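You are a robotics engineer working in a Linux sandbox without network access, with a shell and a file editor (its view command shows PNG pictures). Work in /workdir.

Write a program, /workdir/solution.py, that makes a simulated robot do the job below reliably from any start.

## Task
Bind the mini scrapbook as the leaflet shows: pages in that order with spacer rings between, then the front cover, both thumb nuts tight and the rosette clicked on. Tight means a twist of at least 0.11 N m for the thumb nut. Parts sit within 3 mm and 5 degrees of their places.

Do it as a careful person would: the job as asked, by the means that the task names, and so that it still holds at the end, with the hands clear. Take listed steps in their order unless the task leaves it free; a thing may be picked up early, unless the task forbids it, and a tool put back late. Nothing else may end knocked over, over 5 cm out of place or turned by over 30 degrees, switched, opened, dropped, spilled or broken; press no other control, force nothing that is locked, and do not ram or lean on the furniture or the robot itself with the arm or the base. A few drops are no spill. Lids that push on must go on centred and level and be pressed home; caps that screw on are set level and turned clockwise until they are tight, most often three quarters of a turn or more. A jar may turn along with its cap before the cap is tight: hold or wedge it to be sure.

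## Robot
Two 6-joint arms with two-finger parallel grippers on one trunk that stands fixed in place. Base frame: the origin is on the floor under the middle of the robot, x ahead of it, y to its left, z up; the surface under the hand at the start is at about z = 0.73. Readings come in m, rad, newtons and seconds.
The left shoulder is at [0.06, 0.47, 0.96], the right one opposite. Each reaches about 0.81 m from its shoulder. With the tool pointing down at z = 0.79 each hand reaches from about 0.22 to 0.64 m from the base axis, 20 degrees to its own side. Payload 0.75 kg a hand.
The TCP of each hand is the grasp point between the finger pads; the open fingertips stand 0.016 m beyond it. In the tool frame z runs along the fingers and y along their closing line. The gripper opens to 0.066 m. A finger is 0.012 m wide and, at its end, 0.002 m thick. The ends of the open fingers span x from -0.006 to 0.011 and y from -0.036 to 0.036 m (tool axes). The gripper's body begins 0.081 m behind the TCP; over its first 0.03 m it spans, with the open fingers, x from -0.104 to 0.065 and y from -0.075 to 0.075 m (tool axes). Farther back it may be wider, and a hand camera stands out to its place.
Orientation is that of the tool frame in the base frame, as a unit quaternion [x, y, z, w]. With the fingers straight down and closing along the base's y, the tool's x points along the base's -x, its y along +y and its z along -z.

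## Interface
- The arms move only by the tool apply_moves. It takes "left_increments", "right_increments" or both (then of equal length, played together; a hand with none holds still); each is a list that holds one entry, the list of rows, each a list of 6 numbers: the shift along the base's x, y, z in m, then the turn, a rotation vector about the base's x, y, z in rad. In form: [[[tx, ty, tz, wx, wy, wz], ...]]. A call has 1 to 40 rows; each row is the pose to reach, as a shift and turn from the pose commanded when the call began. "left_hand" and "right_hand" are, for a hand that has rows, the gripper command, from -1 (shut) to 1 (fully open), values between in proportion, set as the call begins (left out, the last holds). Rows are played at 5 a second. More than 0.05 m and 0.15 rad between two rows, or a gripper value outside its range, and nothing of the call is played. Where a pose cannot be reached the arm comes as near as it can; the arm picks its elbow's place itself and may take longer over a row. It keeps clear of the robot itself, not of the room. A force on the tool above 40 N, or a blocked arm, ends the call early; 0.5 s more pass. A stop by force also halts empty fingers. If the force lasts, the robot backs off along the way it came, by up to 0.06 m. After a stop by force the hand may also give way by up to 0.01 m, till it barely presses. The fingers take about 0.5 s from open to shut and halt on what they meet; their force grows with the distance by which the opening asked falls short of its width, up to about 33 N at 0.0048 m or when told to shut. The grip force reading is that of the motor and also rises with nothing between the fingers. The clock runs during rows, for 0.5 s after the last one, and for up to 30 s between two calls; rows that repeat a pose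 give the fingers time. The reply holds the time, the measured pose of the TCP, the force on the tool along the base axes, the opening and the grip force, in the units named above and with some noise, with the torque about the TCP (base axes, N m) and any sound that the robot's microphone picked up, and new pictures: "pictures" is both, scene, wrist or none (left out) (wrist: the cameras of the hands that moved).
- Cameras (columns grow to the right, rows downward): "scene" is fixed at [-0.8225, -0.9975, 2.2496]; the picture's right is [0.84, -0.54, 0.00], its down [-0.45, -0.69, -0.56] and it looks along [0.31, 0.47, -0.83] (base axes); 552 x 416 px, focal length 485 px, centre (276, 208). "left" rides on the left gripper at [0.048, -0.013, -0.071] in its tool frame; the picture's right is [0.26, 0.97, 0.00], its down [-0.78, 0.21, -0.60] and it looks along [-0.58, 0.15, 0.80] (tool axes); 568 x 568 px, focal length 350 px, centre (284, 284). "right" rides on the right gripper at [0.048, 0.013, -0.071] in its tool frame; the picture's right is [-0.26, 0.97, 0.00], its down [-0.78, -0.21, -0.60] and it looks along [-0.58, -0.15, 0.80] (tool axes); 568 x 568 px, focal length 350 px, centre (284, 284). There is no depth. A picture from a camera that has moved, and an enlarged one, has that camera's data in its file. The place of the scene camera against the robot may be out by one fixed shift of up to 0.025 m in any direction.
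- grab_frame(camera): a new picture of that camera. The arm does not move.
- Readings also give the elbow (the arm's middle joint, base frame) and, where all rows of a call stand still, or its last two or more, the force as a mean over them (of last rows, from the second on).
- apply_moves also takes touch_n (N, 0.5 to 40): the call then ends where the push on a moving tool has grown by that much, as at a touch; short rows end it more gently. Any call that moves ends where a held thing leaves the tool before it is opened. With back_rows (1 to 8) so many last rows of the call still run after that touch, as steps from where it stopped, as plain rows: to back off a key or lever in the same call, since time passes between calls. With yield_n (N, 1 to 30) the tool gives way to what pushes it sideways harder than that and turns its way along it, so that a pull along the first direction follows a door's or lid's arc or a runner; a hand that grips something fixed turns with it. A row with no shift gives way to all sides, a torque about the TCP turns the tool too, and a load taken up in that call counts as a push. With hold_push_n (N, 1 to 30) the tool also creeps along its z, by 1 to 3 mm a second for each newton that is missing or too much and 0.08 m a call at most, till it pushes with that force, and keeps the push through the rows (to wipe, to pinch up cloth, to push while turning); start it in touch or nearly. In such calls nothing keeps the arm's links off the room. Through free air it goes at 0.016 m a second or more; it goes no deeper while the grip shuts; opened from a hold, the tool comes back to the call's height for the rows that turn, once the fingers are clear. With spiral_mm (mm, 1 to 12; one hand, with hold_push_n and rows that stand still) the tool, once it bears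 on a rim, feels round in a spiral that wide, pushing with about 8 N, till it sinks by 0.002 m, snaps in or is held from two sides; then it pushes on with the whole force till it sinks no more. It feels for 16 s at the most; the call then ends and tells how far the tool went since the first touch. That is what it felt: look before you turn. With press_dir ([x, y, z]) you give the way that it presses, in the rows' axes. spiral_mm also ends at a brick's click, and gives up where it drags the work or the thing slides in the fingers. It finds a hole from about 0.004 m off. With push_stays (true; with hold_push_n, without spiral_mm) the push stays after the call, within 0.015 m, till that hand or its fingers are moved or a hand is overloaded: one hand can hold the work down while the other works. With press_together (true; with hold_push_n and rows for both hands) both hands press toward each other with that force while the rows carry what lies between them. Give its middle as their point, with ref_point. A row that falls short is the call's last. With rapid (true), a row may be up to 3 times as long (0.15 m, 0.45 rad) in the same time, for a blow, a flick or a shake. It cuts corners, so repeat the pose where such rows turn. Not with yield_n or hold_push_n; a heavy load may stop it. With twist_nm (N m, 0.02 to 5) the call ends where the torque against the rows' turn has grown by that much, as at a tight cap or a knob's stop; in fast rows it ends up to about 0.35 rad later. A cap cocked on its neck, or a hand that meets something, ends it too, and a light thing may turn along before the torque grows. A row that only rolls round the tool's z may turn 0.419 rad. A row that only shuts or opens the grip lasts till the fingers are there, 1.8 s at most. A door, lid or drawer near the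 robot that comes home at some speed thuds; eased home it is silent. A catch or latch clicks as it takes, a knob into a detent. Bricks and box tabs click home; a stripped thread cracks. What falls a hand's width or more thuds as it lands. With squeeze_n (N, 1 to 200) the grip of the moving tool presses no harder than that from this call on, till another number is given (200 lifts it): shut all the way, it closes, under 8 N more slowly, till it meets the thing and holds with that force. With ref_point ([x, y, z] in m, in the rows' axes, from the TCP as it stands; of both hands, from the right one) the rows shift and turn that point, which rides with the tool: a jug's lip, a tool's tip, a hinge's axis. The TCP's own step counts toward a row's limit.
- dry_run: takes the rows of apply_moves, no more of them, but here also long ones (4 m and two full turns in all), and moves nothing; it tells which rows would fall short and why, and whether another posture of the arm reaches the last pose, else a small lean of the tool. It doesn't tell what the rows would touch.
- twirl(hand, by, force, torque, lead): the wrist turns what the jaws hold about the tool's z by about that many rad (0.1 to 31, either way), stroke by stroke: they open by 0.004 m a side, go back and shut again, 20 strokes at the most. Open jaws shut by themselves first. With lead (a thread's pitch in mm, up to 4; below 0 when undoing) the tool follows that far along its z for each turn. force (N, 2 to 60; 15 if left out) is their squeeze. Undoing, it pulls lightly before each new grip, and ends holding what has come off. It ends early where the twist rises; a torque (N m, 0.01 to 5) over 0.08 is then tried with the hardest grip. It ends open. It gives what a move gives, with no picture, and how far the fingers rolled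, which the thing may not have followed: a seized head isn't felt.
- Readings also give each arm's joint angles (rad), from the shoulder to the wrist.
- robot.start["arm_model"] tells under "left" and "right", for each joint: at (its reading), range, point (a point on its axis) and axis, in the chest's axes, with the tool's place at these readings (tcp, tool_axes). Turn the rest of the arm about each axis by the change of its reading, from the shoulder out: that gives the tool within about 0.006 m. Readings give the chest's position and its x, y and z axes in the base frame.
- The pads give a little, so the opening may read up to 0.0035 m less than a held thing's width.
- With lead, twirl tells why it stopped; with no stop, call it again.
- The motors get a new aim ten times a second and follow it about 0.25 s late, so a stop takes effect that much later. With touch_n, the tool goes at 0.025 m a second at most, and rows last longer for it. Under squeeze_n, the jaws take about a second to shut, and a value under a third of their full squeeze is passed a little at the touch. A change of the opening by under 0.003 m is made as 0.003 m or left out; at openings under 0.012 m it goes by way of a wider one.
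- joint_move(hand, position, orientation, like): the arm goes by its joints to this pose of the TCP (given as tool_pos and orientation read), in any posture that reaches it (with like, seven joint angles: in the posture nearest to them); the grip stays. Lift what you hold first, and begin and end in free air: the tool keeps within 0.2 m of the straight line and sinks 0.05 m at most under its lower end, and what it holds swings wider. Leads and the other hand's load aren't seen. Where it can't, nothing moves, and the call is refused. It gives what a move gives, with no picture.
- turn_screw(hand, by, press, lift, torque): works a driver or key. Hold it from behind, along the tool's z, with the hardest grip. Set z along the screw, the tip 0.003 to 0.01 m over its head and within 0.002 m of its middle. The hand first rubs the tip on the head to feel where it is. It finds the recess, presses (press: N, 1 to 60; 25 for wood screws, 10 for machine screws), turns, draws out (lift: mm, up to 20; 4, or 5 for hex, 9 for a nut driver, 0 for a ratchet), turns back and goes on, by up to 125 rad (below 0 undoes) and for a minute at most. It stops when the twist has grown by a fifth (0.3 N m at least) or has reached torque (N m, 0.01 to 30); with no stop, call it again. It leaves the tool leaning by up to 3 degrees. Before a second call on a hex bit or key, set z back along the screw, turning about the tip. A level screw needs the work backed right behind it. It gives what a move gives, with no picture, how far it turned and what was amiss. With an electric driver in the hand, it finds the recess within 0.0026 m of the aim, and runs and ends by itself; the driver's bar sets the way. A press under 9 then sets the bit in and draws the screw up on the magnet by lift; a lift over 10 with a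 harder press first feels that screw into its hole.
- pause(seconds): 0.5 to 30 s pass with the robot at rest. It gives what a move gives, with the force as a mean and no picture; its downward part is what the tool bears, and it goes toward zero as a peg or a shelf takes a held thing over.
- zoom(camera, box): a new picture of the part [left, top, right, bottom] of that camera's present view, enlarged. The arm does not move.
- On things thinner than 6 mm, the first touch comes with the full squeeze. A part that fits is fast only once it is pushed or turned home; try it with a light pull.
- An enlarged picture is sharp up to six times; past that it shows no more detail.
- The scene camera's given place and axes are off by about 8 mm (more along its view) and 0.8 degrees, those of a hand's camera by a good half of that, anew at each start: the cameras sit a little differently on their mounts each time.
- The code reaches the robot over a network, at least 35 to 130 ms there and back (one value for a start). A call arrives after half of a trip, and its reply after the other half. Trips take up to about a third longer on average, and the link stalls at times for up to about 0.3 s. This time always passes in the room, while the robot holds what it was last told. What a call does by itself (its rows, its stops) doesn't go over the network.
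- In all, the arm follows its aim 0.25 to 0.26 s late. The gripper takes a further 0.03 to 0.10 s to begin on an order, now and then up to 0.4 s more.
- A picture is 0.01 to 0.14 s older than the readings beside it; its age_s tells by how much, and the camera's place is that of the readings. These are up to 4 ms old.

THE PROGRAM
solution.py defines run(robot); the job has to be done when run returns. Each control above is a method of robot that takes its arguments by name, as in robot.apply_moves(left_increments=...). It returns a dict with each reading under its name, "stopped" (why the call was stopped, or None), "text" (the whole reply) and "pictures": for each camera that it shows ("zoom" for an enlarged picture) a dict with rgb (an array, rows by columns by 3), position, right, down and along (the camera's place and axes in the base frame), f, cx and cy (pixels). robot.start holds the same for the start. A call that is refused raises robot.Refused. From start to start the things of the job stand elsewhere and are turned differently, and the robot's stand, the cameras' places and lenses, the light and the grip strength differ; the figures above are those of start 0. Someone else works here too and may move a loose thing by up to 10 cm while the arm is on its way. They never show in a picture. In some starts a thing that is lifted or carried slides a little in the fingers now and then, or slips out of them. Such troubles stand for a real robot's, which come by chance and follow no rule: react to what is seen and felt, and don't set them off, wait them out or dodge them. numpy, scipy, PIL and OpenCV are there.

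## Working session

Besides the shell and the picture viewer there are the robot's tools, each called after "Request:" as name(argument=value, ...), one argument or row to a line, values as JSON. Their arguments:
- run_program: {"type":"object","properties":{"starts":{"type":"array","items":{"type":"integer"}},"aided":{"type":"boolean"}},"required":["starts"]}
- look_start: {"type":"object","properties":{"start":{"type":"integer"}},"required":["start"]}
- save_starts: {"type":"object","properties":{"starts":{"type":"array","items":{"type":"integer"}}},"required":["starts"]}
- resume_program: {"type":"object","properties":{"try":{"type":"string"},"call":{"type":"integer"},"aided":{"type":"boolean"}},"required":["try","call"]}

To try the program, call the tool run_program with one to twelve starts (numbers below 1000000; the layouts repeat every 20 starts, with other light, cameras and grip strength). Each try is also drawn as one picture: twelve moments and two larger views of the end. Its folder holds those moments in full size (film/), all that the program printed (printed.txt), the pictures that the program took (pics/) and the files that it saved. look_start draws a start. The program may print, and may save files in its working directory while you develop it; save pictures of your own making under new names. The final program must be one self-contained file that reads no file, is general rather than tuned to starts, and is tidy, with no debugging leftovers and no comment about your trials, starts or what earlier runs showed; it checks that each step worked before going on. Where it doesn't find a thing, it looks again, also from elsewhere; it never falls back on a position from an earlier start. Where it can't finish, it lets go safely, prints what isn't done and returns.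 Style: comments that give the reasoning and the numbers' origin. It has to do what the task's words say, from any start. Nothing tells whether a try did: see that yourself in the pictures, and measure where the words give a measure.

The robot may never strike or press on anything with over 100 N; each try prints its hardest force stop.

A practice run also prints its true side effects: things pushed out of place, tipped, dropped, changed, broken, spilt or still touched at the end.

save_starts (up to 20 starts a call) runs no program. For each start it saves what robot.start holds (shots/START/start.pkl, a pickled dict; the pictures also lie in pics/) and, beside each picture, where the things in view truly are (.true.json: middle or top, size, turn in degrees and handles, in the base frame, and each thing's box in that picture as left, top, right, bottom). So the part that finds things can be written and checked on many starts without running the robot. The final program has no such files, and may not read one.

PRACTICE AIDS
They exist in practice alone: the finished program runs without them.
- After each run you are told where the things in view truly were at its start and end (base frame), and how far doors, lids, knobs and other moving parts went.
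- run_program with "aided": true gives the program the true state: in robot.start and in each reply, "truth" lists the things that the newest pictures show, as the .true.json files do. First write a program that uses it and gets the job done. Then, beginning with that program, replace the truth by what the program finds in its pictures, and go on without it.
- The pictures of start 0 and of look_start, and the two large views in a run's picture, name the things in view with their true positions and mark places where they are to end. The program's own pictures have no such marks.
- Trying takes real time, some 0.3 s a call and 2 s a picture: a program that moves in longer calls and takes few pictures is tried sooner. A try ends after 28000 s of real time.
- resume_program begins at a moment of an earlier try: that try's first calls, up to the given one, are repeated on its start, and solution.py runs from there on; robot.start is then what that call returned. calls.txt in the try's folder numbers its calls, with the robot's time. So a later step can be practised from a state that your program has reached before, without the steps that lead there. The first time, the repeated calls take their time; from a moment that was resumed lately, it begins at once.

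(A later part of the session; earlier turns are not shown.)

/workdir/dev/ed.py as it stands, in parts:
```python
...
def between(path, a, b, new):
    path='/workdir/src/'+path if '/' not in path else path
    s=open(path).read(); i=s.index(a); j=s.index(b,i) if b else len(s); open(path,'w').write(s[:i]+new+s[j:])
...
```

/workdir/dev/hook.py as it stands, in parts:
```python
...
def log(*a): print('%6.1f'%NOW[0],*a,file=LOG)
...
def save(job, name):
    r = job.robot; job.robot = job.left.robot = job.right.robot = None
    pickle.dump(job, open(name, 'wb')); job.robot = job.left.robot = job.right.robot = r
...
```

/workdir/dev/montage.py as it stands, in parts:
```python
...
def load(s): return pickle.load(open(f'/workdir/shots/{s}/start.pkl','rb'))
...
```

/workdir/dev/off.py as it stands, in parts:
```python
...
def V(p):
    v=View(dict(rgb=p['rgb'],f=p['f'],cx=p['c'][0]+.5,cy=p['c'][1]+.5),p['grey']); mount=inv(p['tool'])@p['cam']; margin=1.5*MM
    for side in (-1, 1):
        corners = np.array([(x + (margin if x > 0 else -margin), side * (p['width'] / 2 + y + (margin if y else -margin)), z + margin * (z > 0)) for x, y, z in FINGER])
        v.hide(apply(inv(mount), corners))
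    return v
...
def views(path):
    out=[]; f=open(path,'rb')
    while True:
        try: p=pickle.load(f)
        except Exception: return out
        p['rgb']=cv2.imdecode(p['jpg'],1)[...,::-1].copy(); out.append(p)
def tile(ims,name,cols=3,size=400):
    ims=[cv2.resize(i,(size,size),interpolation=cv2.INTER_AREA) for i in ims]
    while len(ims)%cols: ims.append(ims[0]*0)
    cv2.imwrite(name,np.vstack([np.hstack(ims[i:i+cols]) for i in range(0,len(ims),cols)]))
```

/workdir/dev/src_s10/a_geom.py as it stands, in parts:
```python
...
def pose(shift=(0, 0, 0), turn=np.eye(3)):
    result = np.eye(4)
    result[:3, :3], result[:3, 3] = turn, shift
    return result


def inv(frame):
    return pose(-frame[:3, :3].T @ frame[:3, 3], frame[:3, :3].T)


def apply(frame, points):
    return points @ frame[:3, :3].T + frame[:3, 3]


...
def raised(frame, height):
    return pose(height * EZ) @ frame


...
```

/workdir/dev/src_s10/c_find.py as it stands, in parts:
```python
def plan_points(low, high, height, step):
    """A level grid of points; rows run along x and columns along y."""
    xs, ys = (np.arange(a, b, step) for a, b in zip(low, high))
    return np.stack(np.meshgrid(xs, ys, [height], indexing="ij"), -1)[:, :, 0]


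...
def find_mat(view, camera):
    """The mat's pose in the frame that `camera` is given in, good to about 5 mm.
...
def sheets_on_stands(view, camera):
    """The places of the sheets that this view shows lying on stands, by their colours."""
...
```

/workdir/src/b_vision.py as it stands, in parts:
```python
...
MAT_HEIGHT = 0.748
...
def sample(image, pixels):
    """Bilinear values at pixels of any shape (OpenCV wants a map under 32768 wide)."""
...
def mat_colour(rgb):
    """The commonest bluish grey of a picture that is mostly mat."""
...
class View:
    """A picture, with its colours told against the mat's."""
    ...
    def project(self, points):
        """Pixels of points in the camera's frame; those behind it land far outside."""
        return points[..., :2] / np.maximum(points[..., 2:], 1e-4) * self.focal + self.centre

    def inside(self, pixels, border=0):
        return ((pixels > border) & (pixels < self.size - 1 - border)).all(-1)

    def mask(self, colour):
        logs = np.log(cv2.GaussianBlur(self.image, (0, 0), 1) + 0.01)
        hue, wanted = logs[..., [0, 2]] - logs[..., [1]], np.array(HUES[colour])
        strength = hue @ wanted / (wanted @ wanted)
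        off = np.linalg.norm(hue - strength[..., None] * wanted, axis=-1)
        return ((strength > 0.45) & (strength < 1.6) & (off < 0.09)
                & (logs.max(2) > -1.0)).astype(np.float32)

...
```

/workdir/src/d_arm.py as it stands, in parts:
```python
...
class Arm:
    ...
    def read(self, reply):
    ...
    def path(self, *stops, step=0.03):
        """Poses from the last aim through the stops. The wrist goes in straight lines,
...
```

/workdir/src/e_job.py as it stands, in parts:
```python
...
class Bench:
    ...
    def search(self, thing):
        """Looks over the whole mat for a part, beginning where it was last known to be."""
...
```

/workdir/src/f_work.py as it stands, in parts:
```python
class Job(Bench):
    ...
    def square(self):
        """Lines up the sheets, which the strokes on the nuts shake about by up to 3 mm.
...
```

```bash
cd /workdir && for s in 280 281 282 283 284 286 287 289 295 296 298; do echo == $s; awk '/> square/{p=1} /< square/{p=0} p' runs/043_start$s/log.txt | grep -E "MOVE|BOOK" | sed -n '1p;$p' | cut -c1-200;  awk '/> square/{p=1} /< square/{p=0} p' runs/043_start$s/log.txt | grep -c BOOK; done
```

```text
== 280
 981.2    MOVE 755:478,-25|-89|0 764:477,-24|-89|0 773:478,-24|-89|0 778:478,-25|-89|0 782:477,-24|-89|0 791:477,-24|-89|0 799:478,-24|-89|0 pad [-108.1  379.2  151.7] lean 1
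1051.7    MOVE 755:478,-25|-89|0 764:477,-24|-89|0 773:477,-24|-89|0 778:478,-25|-89|0 782:477,-24|-90|0 791:477,-24|-91|0 799:477,-25|-91|0 pad [ 44.8 -53.5  96.2] lean 20
16
== 281
 856.7    MOVE 755:428,-75|-91|0 764:427,-74|-91|0 773:427,-74|-91|0 778:428,-75|-90|0 782:426,-75|-92|0 791:426,-75|-92|0 799:426,-75|-92|0 pad [47.2  8.9 88. ] lean 6
 967.6    MOVE 755:428,-74|-90|0 764:428,-74|-90|0 773:428,-74|-91|0 778:428,-75|-90|0 782:427,-74|-91|0 791:429,-74|-90|0 799:430,-74|-89|0 pad [ 49.2 -51.3  98.2] lean 7
30
== 282
 818.1    MOVE 755:428,-24|-90|0 764:427,-24|-90|0 773:426,-23|-91|0 778:427,-24|-90|0 782:428,-23|-90|0 791:427,-23|-90|0 799:428,-24|-90|0 pad [-48.8 390.1 157.5] lean 0
 893.8    MOVE 755:428,-25|-90|0 764:427,-24|-90|0 773:427,-24|-91|0 778:427,-24|-90|0 782:427,-24|-90|0 791:427,-24|-90|0 799:428,-25|-90|0 pad [ 44.  -48.7  96.6] lean 7
20
== 283
 808.1    MOVE 755:428,-24|-90|0 764:427,-23|-90|0 773:428,-23|-90|0 778:427,-24|-90|0 782:428,-23|-90|0 791:427,-23|-90|0 799:428,-24|-90|0 pad [-48.2 393.4 157.6] lean 0
 879.5    MOVE 755:428,-24|-91|0 764:427,-23|-90|0 773:427,-23|-90|0 778:428,-24|-90|0 782:427,-23|-90|0 791:427,-23|-90|0 799:428,-24|-90|0 pad [ 46.2 -50.   96.9] lean 8
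20
== 284
 893.1    MOVE 755:428,-75|-90|0 764:427,-75|-90|0 773:426,-75|-91|0 778:428,-76|-89|0 782:426,-75|-91|0 791:426,-75|-91|0 799:428,-76|-90|0 pad [44.7 12.1 88.3] lean 6
 925.9    MOVE 755:428,-75|-90|0 764:426,-74|-90|0 773:426,-75|-91|0 778:428,-75|-89|0 782:425,-75|-91|0 791:426,-75|-91|0 799:427,-76|-89|0 pad [ 41.7 -51.4  98. ] lean 6
10
== 286
 989.0    MOVE 755:527,-76|-91|0 764:525,-75|-93|0 773:525,-75|-93|0 778:527,-76|-90|0 782:525,-75|-92|0 791:526,-75|-92|0 799:530,-76|-88|0 pad [43.9 10.5 89.1] lean 21
1025.5    MOVE 755:527,-75|-91|0 764:525,-75|-92|0 773:526,-74|-91|0 778:527,-75|-90|0 782:526,-75|-91|0 791:526,-75|-90|0 799:528,-75|-89|0 pad [ 46.2 -51.3  99.4] lean 22
10
== 287
 876.0    MOVE 755:428,-24|-90|0 764:427,-24|-91|0 773:427,-23|-91|0 778:427,-24|-90|0 782:427,-23|-91|0 791:426,-23|-91|0 799:427,-24|-90|0 pad [-57.3 374.4 156.8] lean 0
 915.4    MOVE 755:428,-24|-90|0 764:427,-24|-91|0 773:427,-23|-91|0 778:427,-24|-90|0 782:427,-24|-91|0 791:427,-23|-90|0 799:427,-24|-89|0 pad [ 41.6 -48.4  97.9] lean 9
10
== 289
1001.3    MOVE 755:527,-75|-90|0 764:526,-75|-91|0 773:524,-75|-92|0 778:527,-75|-89|0 782:526,-74|-90|0 791:526,-74|-90|0 799:529,-75|-89|0 pad [44.8 12.6 88.2] lean 18
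1035.0    MOVE 755:528,-75|-90|0 764:527,-75|-91|0 773:527,-75|-91|0 778:528,-75|-90|0 782:527,-75|-90|0 791:527,-75|-90|0 799:527,-75|-90|0 pad [ 41.8 -47.9  97. ] lean 18
10
== 295
1075.2    MOVE 755:527,-25|-89|0 764:527,-24|-89|0 773:528,-25|-89|0 778:527,-25|-89|0 782:527,-25|-89|0 791:527,-25|-89|0 799:527,-24|-89|0 pad [-171.   371.2  153.9] lean 0
1168.9    MOVE 755:527,-24|-89|0 764:526,-24|-89|0 773:527,-24|-90|0 778:527,-25|-89|0 782:526,-24|-90|0 791:526,-24|-90|0 799:526,-24|-90|0 pad [ 40.6 -48.2  98.1] lean 33
22
== 296
 906.3    MOVE 755:528,-75|-90|0 764:525,-75|-92|0 773:524,-75|-92|0 778:528,-75|-89|0 782:524,-75|-92|0 791:525,-75|-92|0 799:526,-75|-91|0 pad [42.  13.2 88. ] lean 21
 941.1    MOVE 755:528,-74|-90|0 764:527,-74|-90|0 773:527,-74|-89|0 778:528,-75|-89|0 782:528,-74|-89|0 791:528,-74|-88|0 799:528,-75|-88|0 pad [ 43.3 -49.2  97.6] lean 20
10
== 298
 966.3    MOVE 755:478,26|-89|0 764:478,26|-89|0 773:479,26|-89|0 778:478,25|-89|0 782:477,26|-90|0 791:478,26|-90|0 799:477,25|-90|0 pad [-102.3  361.3  152.4] lean 0
1060.7    MOVE 755:478,26|-89|0 764:476,26|-90|0 773:476,26|-91|0 778:478,25|-89|0 782:476,26|-91|0 791:476,26|-91|0 799:476,25|-91|0 pad [ 42.5 -50.   95.9] lean 34
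22
```

```bash
cd /workdir && cat > dev/t61.py <<'E'
exec(open('/workdir/dev/off.py').read())
P=views('/workdir/runs/043_start290/views.pkl')
tile([p['rgb'][...,::-1] for p in P[:8]],'/tmp/a.png',4,380)
for p in P: print(p['side'],p['grey'],mat_colour(p['rgb']))
E
python3 dev/t61.py
```

```text
left [108. 111. 119.] [108. 111. 120.]
right [83.  89.5 95.5] [77. 90. 99.]
right [76.5 89.  97.5] [84. 89. 93.]
right [90. 94. 98.] [83.  87.5 90.5]
right [124. 127. 132.] [ 97. 107. 116.]
right [102. 110. 136.] [103. 110. 136.]
right [84.5 83.  86. ] [68. 78. 87.]
right [ 93. 101. 127.] [ 93. 100. 125.]
```

View /tmp/a.png

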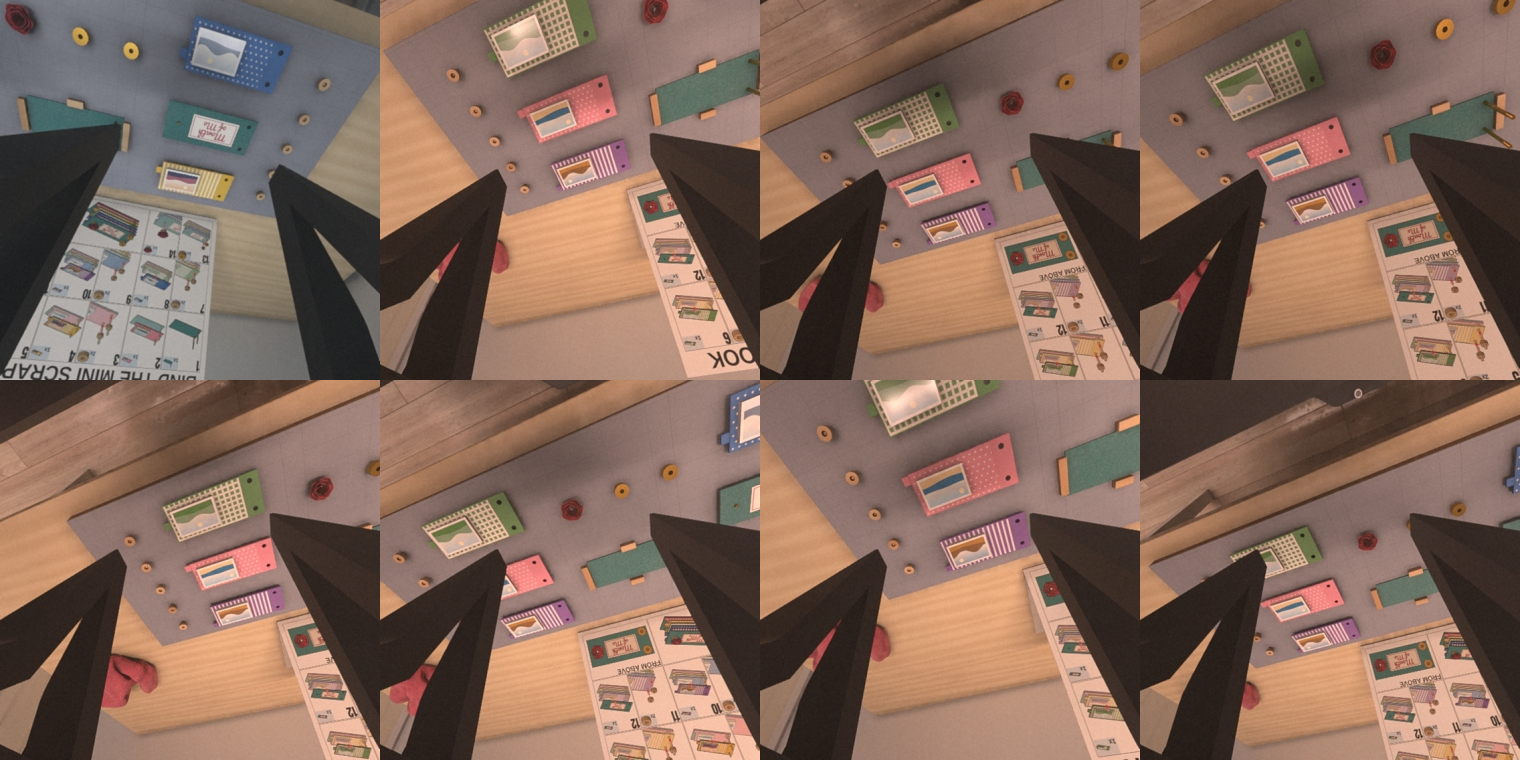

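Request:
save_starts(
  starts=[300,301,302,303,304,305,306,307,308,309,310,311,312,313,314,315,316,317,318,319],
)

```text
shots/300: start.pkl, pics/000_scene.true.json, pics/000_right.true.json, pics/000_left.true.json
shots/301: start.pkl, pics/000_scene.true.json, pics/000_right.true.json, pics/000_left.true.json
shots/302: start.pkl, pics/000_scene.true.json, pics/000_right.true.json, pics/000_left.true.json
shots/303: start.pkl, pics/000_scene.true.json, pics/000_right.true.json, pics/000_left.true.json
shots/304: start.pkl, pics/000_scene.true.json, pics/000_right.true.json, pics/000_left.true.json
shots/305: start.pkl, pics/000_scene.true.json, pics/000_right.true.json, pics/000_left.true.json
shots/306: start.pkl, pics/000_scene.true.json, pics/000_right.true.json, pics/000_left.true.json
shots/307: start.pkl, pics/000_scene.true.json, pics/000_right.true.json, pics/000_left.true.json
shots/308: start.pkl, pics/000_scene.true.json, pics/000_right.true.json, pics/000_left.true.json
shots/309: start.pkl, pics/000_scene.true.json, pics/000_right.true.json, pics/000_left.true.json
shots/310: start.pkl, pics/000_scene.true.json, pics/000_right.true.json, pics/000_left.true.json
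shots/311: start.pkl, pics/000_scene.true.json, pics/000_right.true.json, pics/000_left.true.json
shots/312: start.pkl, pics/000_scene.true.json, pics/000_right.true.json, pics/000_left.true.json
shots/313: start.pkl, pics/000_scene.true.json, pics/000_right.true.json, pics/000_left.true.json
shots/314: start.pkl, pics/000_scene.true.json, pics/000_right.true.json, pics/000_left.true.json
shots/315: start.pkl, pics/000_scene.true.json, pics/000_right.true.json, pics/000_left.true.json
shots/316: start.pkl, pics/000_scene.true.json, pics/000_right.true.json, pics/000_left.true.json
shots/317: start.pkl, pics/000_scene.true.json, pics/000_right.true.json, pics/000_left.true.json
shots/318: start.pkl, pics/000_scene.true.json, pics/000_right.true.json, pics/000_left.true.json
shots/319: start.pkl, pics/000_scene.true.json, pics/000_right.true.json, pics/000_left.true.json
```

Request:
save_starts(
  starts=[320,321,322,323,324,325,326,327,328,329,330,331,332,333,334,335,336,337,338,339],
)

```text
shots/320: start.pkl, pics/000_scene.true.json, pics/000_right.true.json, pics/000_left.true.json
shots/321: start.pkl, pics/000_scene.true.json, pics/000_right.true.json, pics/000_left.true.json
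shots/322: start.pkl, pics/000_scene.true.json, pics/000_right.true.json, pics/000_left.true.json
shots/323: start.pkl, pics/000_scene.true.json, pics/000_right.true.json, pics/000_left.true.json
shots/324: start.pkl, pics/000_scene.true.json, pics/000_right.true.json, pics/000_left.true.json
shots/325: start.pkl, pics/000_scene.true.json, pics/000_right.true.json, pics/000_left.true.json
shots/326: start.pkl, pics/000_scene.true.json, pics/000_right.true.json, pics/000_left.true.json
shots/327: start.pkl, pics/000_scene.true.json, pics/000_right.true.json, pics/000_left.true.json
shots/328: start.pkl, pics/000_scene.true.json, pics/000_right.true.json, pics/000_left.true.json
shots/329: start.pkl, pics/000_scene.true.json, pics/000_right.true.json, pics/000_left.true.json
shots/330: start.pkl, pics/000_scene.true.json, pics/000_right.true.json, pics/000_left.true.json
shots/331: start.pkl, pics/000_scene.true.json, pics/000_right.true.json, pics/000_left.true.json
shots/332: start.pkl, pics/000_scene.true.json, pics/000_right.true.json, pics/000_left.true.json
shots/333: start.pkl, pics/000_scene.true.json, pics/000_right.true.json, pics/000_left.true.json
shots/334: start.pkl, pics/000_scene.true.json, pics/000_right.true.json, pics/000_left.true.json
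shots/335: start.pkl, pics/000_scene.true.json, pics/000_right.true.json, pics/000_left.true.json
shots/336: start.pkl, pics/000_scene.true.json, pics/000_right.true.json, pics/000_left.true.json
shots/337: start.pkl, pics/000_scene.true.json, pics/000_right.true.json, pics/000_left.true.json
shots/338: start.pkl, pics/000_scene.true.json, pics/000_right.true.json, pics/000_left.true.json
shots/339: start.pkl, pics/000_scene.true.json, pics/000_right.true.json, pics/000_left.true.json
```

Request:
save_starts(
  starts=[340,341,342,343,344,345,346,347,348,349,350,351,352,353,354,355,356,357,358,359],
)

```text
shots/340: start.pkl, pics/000_scene.true.json, pics/000_right.true.json, pics/000_left.true.json
shots/341: start.pkl, pics/000_scene.true.json, pics/000_right.true.json, pics/000_left.true.json
shots/342: start.pkl, pics/000_scene.true.json, pics/000_right.true.json, pics/000_left.true.json
shots/343: start.pkl, pics/000_scene.true.json, pics/000_right.true.json, pics/000_left.true.json
shots/344: start.pkl, pics/000_scene.true.json, pics/000_right.true.json, pics/000_left.true.json
shots/345: start.pkl, pics/000_scene.true.json, pics/000_right.true.json, pics/000_left.true.json
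shots/346: start.pkl, pics/000_scene.true.json, pics/000_right.true.json, pics/000_left.true.json
shots/347: start.pkl, pics/000_scene.true.json, pics/000_right.true.json, pics/000_left.true.json
shots/348: start.pkl, pics/000_scene.true.json, pics/000_right.true.json, pics/000_left.true.json
shots/349: start.pkl, pics/000_scene.true.json, pics/000_right.true.json, pics/000_left.true.json
shots/350: start.pkl, pics/000_scene.true.json, pics/000_right.true.json, pics/000_left.true.json
shots/351: start.pkl, pics/000_scene.true.json, pics/000_right.true.json, pics/000_left.true.json
shots/352: start.pkl, pics/000_scene.true.json, pics/000_right.true.json, pics/000_left.true.json
shots/353: start.pkl, pics/000_scene.true.json, pics/000_right.true.json, pics/000_left.true.json
shots/354: start.pkl, pics/000_scene.true.json, pics/000_right.true.json, pics/000_left.true.json
shots/355: start.pkl, pics/000_scene.true.json, pics/000_right.true.json, pics/000_left.true.json
shots/356: start.pkl, pics/000_scene.true.json, pics/000_right.true.json, pics/000_left.true.json
shots/357: start.pkl, pics/000_scene.true.json, pics/000_right.true.json, pics/000_left.true.json
shots/358: start.pkl, pics/000_scene.true.json, pics/000_right.true.json, pics/000_left.true.json
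shots/359: start.pkl, pics/000_scene.true.json, pics/000_right.true.json, pics/000_left.true.json
```

Request:
save_starts(
  starts=[360,361,362,363,364,365,366,367,368,369,370,371,372,373,374,375,376,377,378,379],
)

```text
shots/360: start.pkl, pics/000_scene.true.json, pics/000_right.true.json, pics/000_left.true.json
shots/361: start.pkl, pics/000_scene.true.json, pics/000_right.true.json, pics/000_left.true.json
shots/362: start.pkl, pics/000_scene.true.json, pics/000_right.true.json, pics/000_left.true.json
shots/363: start.pkl, pics/000_scene.true.json, pics/000_right.true.json, pics/000_left.true.json
shots/364: start.pkl, pics/000_scene.true.json, pics/000_right.true.json, pics/000_left.true.json
shots/365: start.pkl, pics/000_scene.true.json, pics/000_right.true.json, pics/000_left.true.json
shots/366: start.pkl, pics/000_scene.true.json, pics/000_right.true.json, pics/000_left.true.json
shots/367: start.pkl, pics/000_scene.true.json, pics/000_right.true.json, pics/000_left.true.json
shots/368: start.pkl, pics/000_scene.true.json, pics/000_right.true.json, pics/000_left.true.json
shots/369: start.pkl, pics/000_scene.true.json, pics/000_right.true.json, pics/000_left.true.json
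shots/370: start.pkl, pics/000_scene.true.json, pics/000_right.true.json, pics/000_left.true.json
shots/371: start.pkl, pics/000_scene.true.json, pics/000_right.true.json, pics/000_left.true.json
shots/372: start.pkl, pics/000_scene.true.json, pics/000_right.true.json, pics/000_left.true.json
shots/373: start.pkl, pics/000_scene.true.json, pics/000_right.true.json, pics/000_left.true.json
shots/374: start.pkl, pics/000_scene.true.json, pics/000_right.true.json, pics/000_left.true.json
shots/375: start.pkl, pics/000_scene.true.json, pics/000_right.true.json, pics/000_left.true.json
shots/376: start.pkl, pics/000_scene.true.json, pics/000_right.true.json, pics/000_left.true.json
shots/377: start.pkl, pics/000_scene.true.json, pics/000_right.true.json, pics/000_left.true.json
shots/378: start.pkl, pics/000_scene.true.json, pics/000_right.true.json, pics/000_left.true.json
shots/379: start.pkl, pics/000_scene.true.json, pics/000_right.true.json, pics/000_left.true.json
```

Request:
save_starts(
  starts=[380,381,382,383,384,385,386,387,388,389,390,391,392,393,394,395,396,397,398,399],
)

```text
shots/380: start.pkl, pics/000_scene.true.json, pics/000_right.true.json, pics/000_left.true.json
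shots/381: start.pkl, pics/000_scene.true.json, pics/000_right.true.json, pics/000_left.true.json
shots/382: start.pkl, pics/000_scene.true.json, pics/000_right.true.json, pics/000_left.true.json
shots/383: start.pkl, pics/000_scene.true.json, pics/000_right.true.json, pics/000_left.true.json
shots/384: start.pkl, pics/000_scene.true.json, pics/000_right.true.json, pics/000_left.true.json
shots/385: start.pkl, pics/000_scene.true.json, pics/000_right.true.json, pics/000_left.true.json
shots/386: start.pkl, pics/000_scene.true.json, pics/000_right.true.json, pics/000_left.true.json
shots/387: start.pkl, pics/000_scene.true.json, pics/000_right.true.json, pics/000_left.true.json
shots/388: start.pkl, pics/000_scene.true.json, pics/000_right.true.json, pics/000_left.true.json
shots/389: start.pkl, pics/000_scene.true.json, pics/000_right.true.json, pics/000_left.true.json
shots/390: start.pkl, pics/000_scene.true.json, pics/000_right.true.json, pics/000_left.true.json
shots/391: start.pkl, pics/000_scene.true.json, pics/000_right.true.json, pics/000_left.true.json
shots/392: start.pkl, pics/000_scene.true.json, pics/000_right.true.json, pics/000_left.true.json
shots/393: start.pkl, pics/000_scene.true.json, pics/000_right.true.json, pics/000_left.true.json
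shots/394: start.pkl, pics/000_scene.true.json, pics/000_right.true.json, pics/000_left.true.json
shots/395: start.pkl, pics/000_scene.true.json, pics/000_right.true.json, pics/000_left.true.json
shots/396: start.pkl, pics/000_scene.true.json, pics/000_right.true.json, pics/000_left.true.json
shots/397: start.pkl, pics/000_scene.true.json, pics/000_right.true.json, pics/000_left.true.json
shots/398: start.pkl, pics/000_scene.true.json, pics/000_right.true.json, pics/000_left.true.json
shots/399: start.pkl, pics/000_scene.true.json, pics/000_right.true.json, pics/000_left.true.json
```

```bash
cd /workdir; ls shots | sort -n | tr '\n' ' '; df -h . | tail -1
```

```text
0 1 2 3 4 5 6 7 8 9 10 11 12 13 14 15 16 17 18 19 300 301 302 303 304 305 306 307 308 309 310 311 312 313 314 315 316 317 318 319 320 321 322 323 324 325 326 327 328 329 330 331 332 333 334 335 336 337 338 339 340 341 342 343 344 345 346 347 348 349 350 351 352 353 354 355 356 357 358 359 360 361 362 363 364 365 366 367 368 369 370 371 372 373 374 375 376 377 378 379 380 381 382 383 384 385 386 387 388 389 390 391 392 393 394 395 396 397 398 399 /dev/vda        252G  6.4G   75G   8% /
```

```bash
cd /workdir && cat > dev/t62.py <<'E'
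exec(open('/workdir/dev/off.py').read())
def board(s): return np.array([*next(c for c,ks in (((433,-20),(0,)),((383,-70),(1,4,8,11,17,19)),((383,-20),(2,3,5,7,12,13,14)),((483,-70),(6,9,16)),((433,-70),(10,)),((483,-20),(15,)),((433,30),(18,))) if s%20 in ks),748])/1e3
def truegrey(pic,s):
    cam=pose(pic['position'],np.c_[pic['right'],pic['down'],pic['along']])
    pts=plan_points((-.13,-.36),(.13,.36),0,.003).reshape(-1,3)+board(s)
    v=View(pic,np.ones(3)); px=v.project(apply(inv(cam),pts)); px=px[v.inside(px,3)]
    c=sample(cv2.GaussianBlur(v.image,(0,0),1.5),px); c=c[c.sum(1)>0.55*np.median(c.sum(1))]; c=c[c.sum(1)>130]
    hue=np.log((c[:,[0,2]]+1)/(c[:,[1]]+1))
    n,r,b=np.histogram2d(*hue.T,bins=120,range=[[-.6,.6]]*2); i,j=np.unravel_index(cv2.GaussianBlur(n,(0,0),1.5).argmax(),n.shape)
    near=np.abs(hue-[r[i],b[j]]).max(1)<.03
    return np.median(c[near],0),near.mean()
R=[]
if __name__=='__main__':
  for s in [*range(20),*range(300,400)]:
    st=pickle.load(open(f'shots/{s}/start.pkl','rb'))
    for side in('left','right'):
        g,sh=truegrey(st['pictures'][side],s); R.append((s,side=='right',*g,np.log(g[0]/g[1]),np.log(g[2]/g[1]),sh))
  R=np.array(R); np.save('/tmp/greys.npy',R)
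  np.set_printoptions(precision=2)
  print(np.percentile(R[:,2:],[0,1,5,25,50,75,95,99,100],axis=0))
  for k in (5,6,3): o=R[np.argsort(R[:,k])]; print(o[:4]); print(o[-5:])
E
python3 dev/t62.py
```

```text
[[ 83.77  87.85  98.42  -0.14  -0.06   0.49]
 [ 90.19  92.37  99.91  -0.1   -0.01   0.54]
 [ 97.36 100.83 108.6   -0.08   0.03   0.59]
 [107.41 110.73 120.33  -0.05   0.06   0.62]
 [118.33 121.29 132.55  -0.03   0.08   0.64]
 [129.99 133.12 143.92  -0.01   0.11   0.66]
 [144.6  147.83 164.3    0.03   0.14   0.68]
 [160.89 162.96 175.68   0.06   0.16   0.7 ]
 [166.48 168.32 180.36   0.08   0.17   0.72]]
[[  6.     1.    90.73 104.57 122.48  -0.14   0.16   0.62]
 [367.     1.   107.91 121.13 140.92  -0.12   0.15   0.63]
 [367.     0.    98.78 109.31 125.    -0.1    0.13   0.64]
 [390.     1.   120.11 132.9  150.76  -0.1    0.13   0.57]]
[[348.     0.   117.24 111.19 117.09   0.05   0.05   0.63]
 [313.     0.   114.9  108.45 111.51   0.06   0.03   0.65]
 [360.     0.   135.42 127.55 120.02   0.06  -0.06   0.64]
 [311.     1.   133.71 124.87 129.83   0.07   0.04   0.66]
 [362.     1.   134.68 123.84 128.56   0.08   0.04   0.67]]
[[360.     0.   135.42 127.55 120.02   0.06  -0.06   0.64]
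 [360.     1.   122.02 119.66 116.69   0.02  -0.03   0.61]
 [365.     0.   120.29 115.02 113.07   0.04  -0.02   0.6 ]
 [393.     1.   121.7  118.98 120.55   0.02   0.01   0.65]]
[[367.     1.   107.91 121.13 140.92  -0.12   0.15   0.63]
 [399.     0.   111.05 119.84 139.93  -0.08   0.15   0.6 ]
 [326.     0.   128.82 136.75 160.14  -0.06   0.16   0.65]
 [  6.     1.    90.73 104.57 122.48  -0.14   0.16   0.62]
 [359.     0.   131.11 139.49 165.3   -0.06   0.17   0.65]]
[[382.     1.    83.77  87.85  98.42  -0.05   0.11   0.61]
 [  6.     0.    85.3   92.18 105.91  -0.08   0.14   0.65]
 [351.     0.    92.77  92.25  98.86   0.01   0.07   0.63]
 [  2.     0.    89.84  92.55 102.67  -0.03   0.1    0.68]]
[[356.     1.   161.04 158.81 164.28   0.01   0.03   0.69]
 [319.     1.   153.79 158.84 170.56  -0.03   0.07   0.69]
 [324.     0.   163.47 165.59 180.36  -0.01   0.09   0.64]
 [386.     1.   158.8  165.85 178.31  -0.04   0.07   0.62]
 [386.     0.   166.48 168.32 176.89  -0.01   0.05   0.67]]
```

```bash
cd /workdir && cat > dev/t63.py <<'E'
exec(open('/workdir/dev/off.py').read())
import os
old=mat_colour
def new(rgb,k=2.5):
    pixels = cv2.blur(rgb,(3,3))[::3, ::3].reshape(-1, 3) + 1.0
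    pixels = pixels[pixels.sum(1) > 170]
    hue = np.log(pixels[:, [0, 2]] / pixels[:, [1]])
    counts, reds, blues = np.histogram2d(*hue.T, bins=100, range=[[-0.5, 0.5]] * 2, weights=np.exp(k*(hue[:,1]-hue[:,0])))
    c=cv2.GaussianBlur(counts, (0, 0), 1.5)
    i, j = np.unravel_index(c.argmax(), counts.shape)
    near = np.abs(hue - [reds[i]+.005, blues[j]+.005]).max(1) < 0.03
    c2=c.copy(); c2[max(i-7,0):i+8,max(j-7,0):j+8]=0
    return np.median(pixels[near], 0)-1, c2.max()/c.max(), np.array(np.unravel_index(c2.argmax(),c.shape))-(i,j)
if not os.path.exists('/tmp/first.pkl'):
    out={}
    for f in sorted(glob.glob('runs/0[234]*/views.pkl')):
        s=int(f.split('start')[1].split('/')[0])
        if (s,'left') in out: continue
        fh=open(f,'rb')
        for n in range(16):
            try: p=pickle.load(fh)
            except Exception: break
            if n>=2 and (s,p['side']) not in out and 'jpg' in p and p['tool'][2,3]>.2: out[s,p['side']]=p
    pickle.dump(out,open('/tmp/first.pkl','wb'))
F=pickle.load(open('/tmp/first.pkl','rb')); print(len(F))
H=lambda g:np.log(g[[0,2]]/g[1])
np.set_printoptions(precision=2)
for k in (0,1.5,2.5,3.5):
    R=[]
    for key,p in F.items():
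        rgb=cv2.imdecode(p['jpg'],1)[...,::-1].copy(); g,r,d=new(rgb,k); R.append((abs(H(g)-H(p['grey'])).max(),r,key,d.tolist()))
    print(k,'bad',[(round(a,2),c) for a,b,c,d in R if a>.03][:8],sum(r[0]>.03 for r in R),'rival',[(round(b,2),c,d) for a,b,c,d in sorted(R,key=lambda r:-r[1])[:4]])
E
python3 dev/t63.py | sed 's/np.float64//g'
```

```text
141
0 bad [((0.24), (1, 'left')), ((0.26), (6, 'left')), ((0.09), (15, 'right')), ((0.25), (10, 'left')), ((0.26), (16, 'left')), ((0.24), (19, 'left')), ((0.25), (4, 'left')), ((0.25), (9, 'left'))] 48 rival [((1.0), (35, 'left'), [-13, 24]), ((0.98), (9, 'right'), [12, -25]), ((0.98), (215, 'left'), [-13, 25]), ((0.98), (26, 'right'), [12, -24])]
1.5 bad [((0.1), (31, 'left')), ((0.24), (126, 'left')), ((0.36), (290, 'right'))] 3 rival [((1.0), (126, 'left'), [-12, 24]), ((0.95), (6, 'left'), [12, -25]), ((0.94), (101, 'left'), [12, -24]), ((0.91), (4, 'left'), [10, -24])]
2.5 bad [((0.1), (31, 'left')), ((0.36), (290, 'right'))] 2 rival [((0.78), (289, 'left'), [4, -10]), ((0.73), (206, 'left'), [4, -10]), ((0.71), (15, 'right'), [5, -11]), ((0.71), (110, 'left'), [3, -10])]
3.5 bad [((0.1), (31, 'left')), ((0.36), (290, 'right'))] 2 rival [((0.68), (289, 'left'), [4, -10]), ((0.63), (206, 'left'), [4, -10]), ((0.62), (110, 'left'), [3, -10]), ((0.61), (15, 'right'), [5, -11])]
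```

```bash
cd /workdir && sed -i 's/for k in (0,1.5,2.5,3.5)/for k in (4,5,6,7)/' dev/t63.py && python3 dev/t63.py | sed 's/np.float64//g'
```

```text
141
4 bad [((0.1), (31, 'left')), ((0.36), (290, 'right'))] 2 rival [((0.63), (289, 'left'), [4, -10]), ((0.59), (206, 'left'), [4, -10]), ((0.58), (110, 'left'), [3, -10]), ((0.56), (116, 'left'), [4, -11])]
5 bad [((0.1), (31, 'left')), ((0.36), (290, 'right'))] 2 rival [((0.91), (4, 'left'), [-27, 26]), ((0.87), (109, 'left'), [-30, 27]), ((0.87), (31, 'left'), [-27, 26]), ((0.81), (11, 'left'), [-26, 26])]
6 bad [((0.27), (6, 'left')), ((0.28), (10, 'left')), ((0.31), (16, 'left')), ((0.27), (4, 'left')), ((0.28), (9, 'left')), ((0.26), (11, 'left')), ((0.28), (29, 'left')), ((0.26), (30, 'left'))] 29 rival [((1.0), (116, 'left'), [-27, 27]), ((1.0), (9, 'left'), [28, -27]), ((0.99), (287, 'left'), [-28, 26]), ((0.99), (139, 'left'), [-27, 25])]
7 bad [((0.27), (1, 'left')), ((0.27), (6, 'left')), ((0.28), (2, 'left')), ((0.27), (15, 'left')), ((0.28), (10, 'left')), ((0.31), (16, 'left')), ((0.26), (19, 'left')), ((0.28), (3, 'left'))] 61 rival [((1.0), (113, 'left'), [25, -26]), ((1.0), (240, 'left'), [-28, 26]), ((1.0), (115, 'left'), [-27, 26]), ((0.99), (0, 'left'), [-27, 26])]
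```

```bash
cd /workdir && python3 - <<'E'
import sys; sys.path.insert(0,'dev'); from ed import *
between(B,'def mat_colour(rgb):','class View:','''def mat_colour(rgb):
    """The commonest colour of a picture of the bluish grey mat, whatever the camera's cast.

    Bluer pixels count more: enough to outvote the table and the leaflet, not a blue page.
    """
    pixels = cv2.blur(rgb, (3, 3))[::3, ::3].reshape(-1, 3) + 1.0
    pixels = pixels[pixels.sum(1) >= pixels.sum(1).mean() / 2]     # the fingers are black
    hue = np.log(pixels[:, [0, 2]] / pixels[:, [1]])
    counts, reds, blues = np.histogram2d(*hue.T, bins=120, range=[[-0.6, 0.6]] * 2,
                                         weights=(pixels[:, 2] / pixels[:, 0]) ** 4)
    i, j = np.unravel_index(cv2.GaussianBlur(counts, (0, 0), 1.5).argmax(), counts.shape)
    near = np.abs(hue - [reds[i:i + 2].mean(), blues[j:j + 2].mean()]).max(1) < 0.03
    return np.median(pixels[near] if near.any() else pixels, 0)


''')
E
cat > dev/t64.py <<'E'
exec(open('/workdir/dev/off.py').read())
F=pickle.load(open('/tmp/first.pkl','rb')); H=lambda g:np.log(g[[0,2]]/g[1]); np.set_printoptions(precision=2)
R=[]
for key,p in F.items():
    rgb=cv2.imdecode(p['jpg'],1)[...,::-1].copy(); g=mat_colour(rgb); R.append((abs(H(g)-H(p['grey'])).max(),g[1]/p['grey'][1],key))
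    for gain in ((1.25,1,.85),(.8,1,1.2),(.55,.55,.55),(1.4,1.4,1.4)):
        g2=mat_colour((rgb*np.array(gain)).clip(0,255).astype(np.uint8))/gain
        if abs(H(g2)-H(g)).max()>.03: print('gain',gain,key,H(g2)-H(g))
print(sorted(R)[-4:], np.percentile([r[1] for r in R],[0,2,50,98,100]))
P=views('/workdir/runs/043_start290/views.pkl'); ims=[]
for p in P[2:5]:
    g=mat_colour(p['rgb']); print(g,H(g)); p['grey']=g; v=V(p); cam=raised(p['cam'],MAT_HEIGHT)
    mat=find_mat(v,cam); print(mat[:3,3],list(sheets_on_stands(v,inv(mat)@cam)))
    ims.append((v.image*110).clip(0,255).astype(np.uint8)[...,::-1])
    m=np.zeros_like(ims[-1])
    for c,col in dict(wood=(80,130,180),yellow=(0,255,255),blue=(255,0,0),teal=(128,128,0),pink=(200,150,255),purple=(200,0,150),green=(0,200,0),red=(0,0,255)).items(): m[v.mask(c)>0]=col
    ims.append(m)
tile(ims[:4],'/tmp/a.png',4,380)
E
python3 dev/t64.py | sed 's/np.float64//g' | tail -20
```

```text
[((0.01498728159939533), (1.0185185185185186), (101, 'left')), ((0.016529301951210718), (1.0), (35, 'right')), ((0.10046765348125442), (0.8089171974522293), (31, 'left')), ((0.3557970472017069), (1.2134831460674158), (290, 'right'))] [0.81 0.99 1.01 1.02 1.21]
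[132.5 108.  102. ] [ 0.2  -0.06]
[ 0.42 -0.07  0.75] ['green', 'pink', 'purple']
[127. 103.  97.] [ 0.21 -0.06]
[ 0.41 -0.08  0.75] ['green', 'pink', 'purple']
[154. 125. 118.] [ 0.21 -0.06]
[ 0.4  -0.06  0.75] ['green', 'pink', 'purple']
```

View /tmp/a.png

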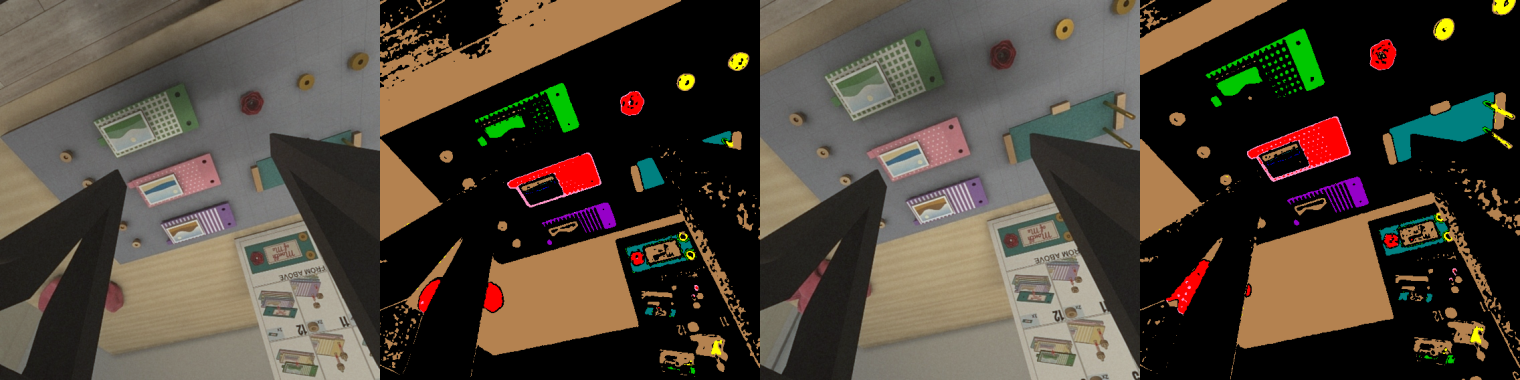

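```bash
cd /workdir
cat > dev/ev.py <<'E'
import sys,re
for f in sys.argv[1:]:
    L=open(f).read().split('\n'); cur=''; ev=[]; tw=[]; intight=False
    for l in L:
        b=l[7:]
        if b.startswith(('> stack','> run_down','> screw','> click','> square')): cur=b.split()[1][:3]+':'+''.join(b.split()[2:3])[:4]
        if b.startswith('> tighten'): intight=True; tw.append([])
        if b.startswith('< tighten'): intight=False
        if intight and b.startswith('turn'): tw[-1].append(int(round(100*float(re.search(r'tw (\S+)',b).group(1)))))
        for k in('< take False','< thread False','> put_down','> nudge','< seated False','< seated None','< tighten False','> regrip'):
            if b.startswith(k): ev.append(cur+'/'+k[2:].replace(' False','F').replace(' None','N'))
        if b.startswith('> search') and not cur.startswith(('run','cli')): ev.append(cur+'/search')
        if b.startswith('TEXT') and re.search('thud|crack|left the|force',b) and 'torque' not in b: ev.append(cur+'/'+b[5:50])
    print(f.split('/')[1],' '.join(ev),'| tw',tw)
E
python3 dev/ev.py runs/043_*/log.txt | cut -c1-600
```

```text
043_start280  | tw [[4, 1, 2, 4, 0, 11], [0, 2, -1, 2, 5, 11, -5]]
043_start281  | tw [[-4, 4, -1, 0, 9, 1, 1, 1, 5, -1], [-1, 2, 1, 9, 14, 1, 3]]
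043_start282  | tw [[1, 9, 2, 15, 5, 9, 8, 1, 3, 2], [3, 4, -3, 11, 0, 20, 16]]
043_start283  | tw [[3, -2, 10, 15, 8, 2, -2, 2], [-1, 3, 2, 7, 3, 1, -2]]
043_start284 sta:pink/seatedF sta:pink/nudge sta:pink/regrip | tw [[-1, 6, 7, 2, 8, 1, 15], [-1, 5, 7, 2, 3, 0, 0]]
043_start286 sta:pink/seatedF sta:pink/nudge sta:pink/regrip | tw [[5, -3, 1, 2, 1, 3, 2], [0, 6, 4, 0, 9, -1, 8]]
043_start287  | tw [[-3, 1, -1, -3, 3, -1, 7, 1, 2, 16], [0, 5, 3, -2, 4, 19]]
043_start289 sta:pink/seatedF sta:pink/nudge sta:pink/regrip sta:pink/seatedF sta:pink/nudge sta:pink/regrip sta:spac/seatedN sta:spac/search | tw [[4, 5, 4, 1, 11, -4, -2, 7], [3, -3, 7, 1, 2, 3, 18]]
043_start290  | tw []
043_start295 sta:spac/threadF sta:spac/put_down scr:thum/tightenF | tw [[2, -2, -3, -3, -4, -5, -5, 2, 9, 2, 5, 16, 11, -4, 3], [3, 2, -9, 7, 0, 4, 2], [-7, 11, 6, 1, 10]]
043_start296  | tw [[-2, 0, 1, 6, 8, -2, 8, -4], [2, 1, -2, 5, 11, 12, 13]]
043_start298 sta:spac/threadF sta:spac/put_down | tw [[1, 2, -2, 5, -1, -3], [0, 8, -1, 5, 3, 20]]
```

```bash
cd /workdir; awk '/> tighten/{p=1} /< tighten/{p=0; print} p' runs/043_start298/log.txt | grep -E "turn|TEXT|tighten" | cut -c1-210 | head -30
```

```text
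1074.8 > tighten left thumb nut
1081.4 turn -1.0 0.3 z-1.0 az -84 lean 6 w 15.8 g 27 tw 0.01 e [ -1 -13  18   6  -5 -12] [(496, 82, 804, -152, 0), (458, 81, 804, -93, 0)]
1088.5 turn 0.1 0.6 z-0.6 az -79 lean 6 w 16.6 g 27 tw 0.02 e [  0 -14  21   3  -4  -6] [(496, 82, 804, 137, 0), (458, 81, 804, -93, 0)]
1096.1 TEXT stopped in row 14 (left hand): the torque grew by the amount asked; the commanded pose is now the measured one
1096.9 turn -0.3 0.0 z-0.8 az -69 lean 5 w 15.8 g 27 tw -0.02 e [  0 -15  -8   0   1  -4] [(496, 81, 805, 89, 0), (458, 81, 805, -92, 0)]
1100.8 TEXT stopped in row 6 (left hand): the torque grew by the amount asked; the commanded pose is now the measured one
1101.6 turn -1.3 -0.0 z-1.7 az -42 lean 5 w 15.8 g 27 tw 0.05 e [ -1 -12 -13   3   7  -2] [(496, 81, 805, 74, 0), (458, 80, 805, -92, 0)]
1105.3 TEXT stopped in row 6 (left hand): the torque grew by the amount asked; the commanded pose is now the measured one
1106.2 turn -1.0 0.6 z-0.5 az -49 lean 5 w 15.8 g 27 tw -0.01 e [  0 -15  -7   0   0   0] [(496, 81, 806, 66, 0), (458, 81, 806, -93, 0)]
1110.5 TEXT stopped in row 6 (left hand): the torque grew by the amount asked; the commanded pose is now the measured one
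1111.3 turn -2.5 0.6 z-2.4 az -48 lean 4 w 15.8 g 27 tw -0.03 e [  0 -15  -8   0   1   0] [(496, 81, 805, 65, 0), (458, 81, 805, -92, 0)]
1111.3 < tighten True
1121.4 > tighten left thumb nut
1127.7 turn -1.2 -1.4 z-0.5 az -87 lean 4 w 15.8 g 27 tw -0.00 e [ 1 -2 -5 10 14 -4] [(495, 81, 805, 65, 1), (457, 81, 804, -155, 1)]
1134.7 turn -0.8 -0.7 z1.2 az -81 lean 4 w 15.8 g 28 tw 0.08 e [ 1 -3  4  8  3 -8] [(495, 81, 804, 65, 0), (457, 81, 804, 123, 0)]
1142.1 TEXT stopped in row 11 (left hand): the torque grew by the amount asked; the commanded pose is now the measured one
1142.9 turn -1.2 -0.3 z-1.8 az -52 lean 3 w 16.8 g 28 tw -0.01 e [ -1 -16  -5   2  -1  -6] [(496, 82, 804, 65, 0), (458, 81, 804, 76, 0)]
1146.6 TEXT stopped in row 6 (left hand): the torque grew by the amount asked; the commanded pose is now the measured one
1147.4 turn 1.0 -0.2 z-0.1 az -48 lean 4 w 15.8 g 28 tw 0.05 e [ -1 -16  -4   2  -2  -3] [(496, 81, 804, 65, 0), (458, 81, 804, 66, 0)]
1151.5 TEXT stopped in row 6 (left hand): the torque grew by the amount asked; the commanded pose is now the measured one
1152.3 turn -1.2 -0.4 z-1.9 az -50 lean 3 w 15.8 g 27 tw 0.03 e [  0 -13 -10  -1   4  -4] [(496, 81, 804, 65, 0), (458, 81, 804, 63, 0)]
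1156.1 turn 0.4 -0.4 z0.5 az -52 lean 3 w 15.8 g 27 tw 0.20 e [  1  -5   4   2   1 -19] [(496, 81, 804, 65, 0), (458, 81, 804, 62, 0)]
1156.1 < tighten True
```

```bash
cd /workdir && grep -n -E "seated None" runs/043_start289/log.txt; n=$(grep -n -E "seated None" runs/043_start289/log.txt | head -1 | cut -d: -f1); sed -n "$((n-32)),$((n+32))p" runs/043_start289/log.txt | grep -v -E "desc|PIC" | cut -c1-170
```

```text
206: 165.6 < seated None
 153.3    r sink 0.0 [0.1 0.1 7.9] -0.0 [4.4 3.  3.3] w 13.2 lead -6.4 []
 154.2    r sink 1.2 [0.5 0.3 5.2] 0.0 [4.2 3.2 3.1] w 13.2 lead -5.2 []
 155.0    r sink 1.8 [0.6 0.5 2. ] 0.0 [2.5 2.6 3.5] w 13.2 lead -4.6 []
 155.8    r sink 1.2 [0.3 0.5 0.1] 0.0 [3.2 2.5 3.9] w 13.2 lead -5.0 []
 155.8 TRUTH ring(541,-24,812|23|3)
 155.8    r see spacer ring 0.68 [-0.  -0.1 -0.1] 7.3
 155.8    r see back cover 0.68 [-0.4 -0.1 -0.1] 0.0
 155.8    r in [ 0.3  0.2 -4.9] 0.0 [3.2 2.5 3.9] w 13.2 lead -5.0 []
 155.8 < thread True
 155.8 > lower right
 155.8    r sink 0.0 [ 0.3  0.2 24.1] -0.1 [3.2 2.5 3.9] w 13.2 lead -5.0 []
 157.6    r sink 10.9 [ 3.3  2.6 23. ] -0.1 [ 3.9  2.8 10.7] w 13.2 lead 5.8 []
 157.6 > release right
 159.0   width 27.0 -> 26.9 force 0.0
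 159.0 > seated right spacer ring
 161.8 TRUTH page(528,-74,755|-90|0) ring(539,-30,757|-74|180)
 161.8    r see spacer ring 0.09 [1.  0.5 1.5] 0.5
 161.8    r see back cover 0.96 [0.1 0.4 0.1] 0.1
 163.7    r see spacer ring 0.16 [-1.6  0.2 -2. ] 0.8
 163.7    r see back cover 0.96 [ 0.7  0.3 -0.1] 0.1
 165.6    r see spacer ring 0.12 [-1.5  1.5 -0.3] 3.5
 165.6    r see back cover 0.92 [0.6 0.4 0.1] 0.1
 165.6 < seated None
 165.6 > pick spacer ring
 165.6 > search spacer ring
 167.9    r see spacer ring 0.96 [-0.7 -0.8 -1.2] 0.7
 167.9 > plan spacer ring 
 167.9   plan right lean 25 slide 0 at [58.  40.6  4.4] yaw 43 tilt 0
 172.7    r see spacer ring 0.98 [-0.7  0.8  1.2] 0.2
 172.7 > take right spacer ring  
 187.2   width 0.0 -> 12.9 force 32.5
 187.2 TRUTH page(528,-74,755|-89|0) ring(531,-26,757|-70|178) cover(528,-74,778|-90|0)
 187.2    r see spacer ring 0.83 [-5.   0.2 -0. ] 1.3
 189.1 < take True
 189.1 > thread right
```

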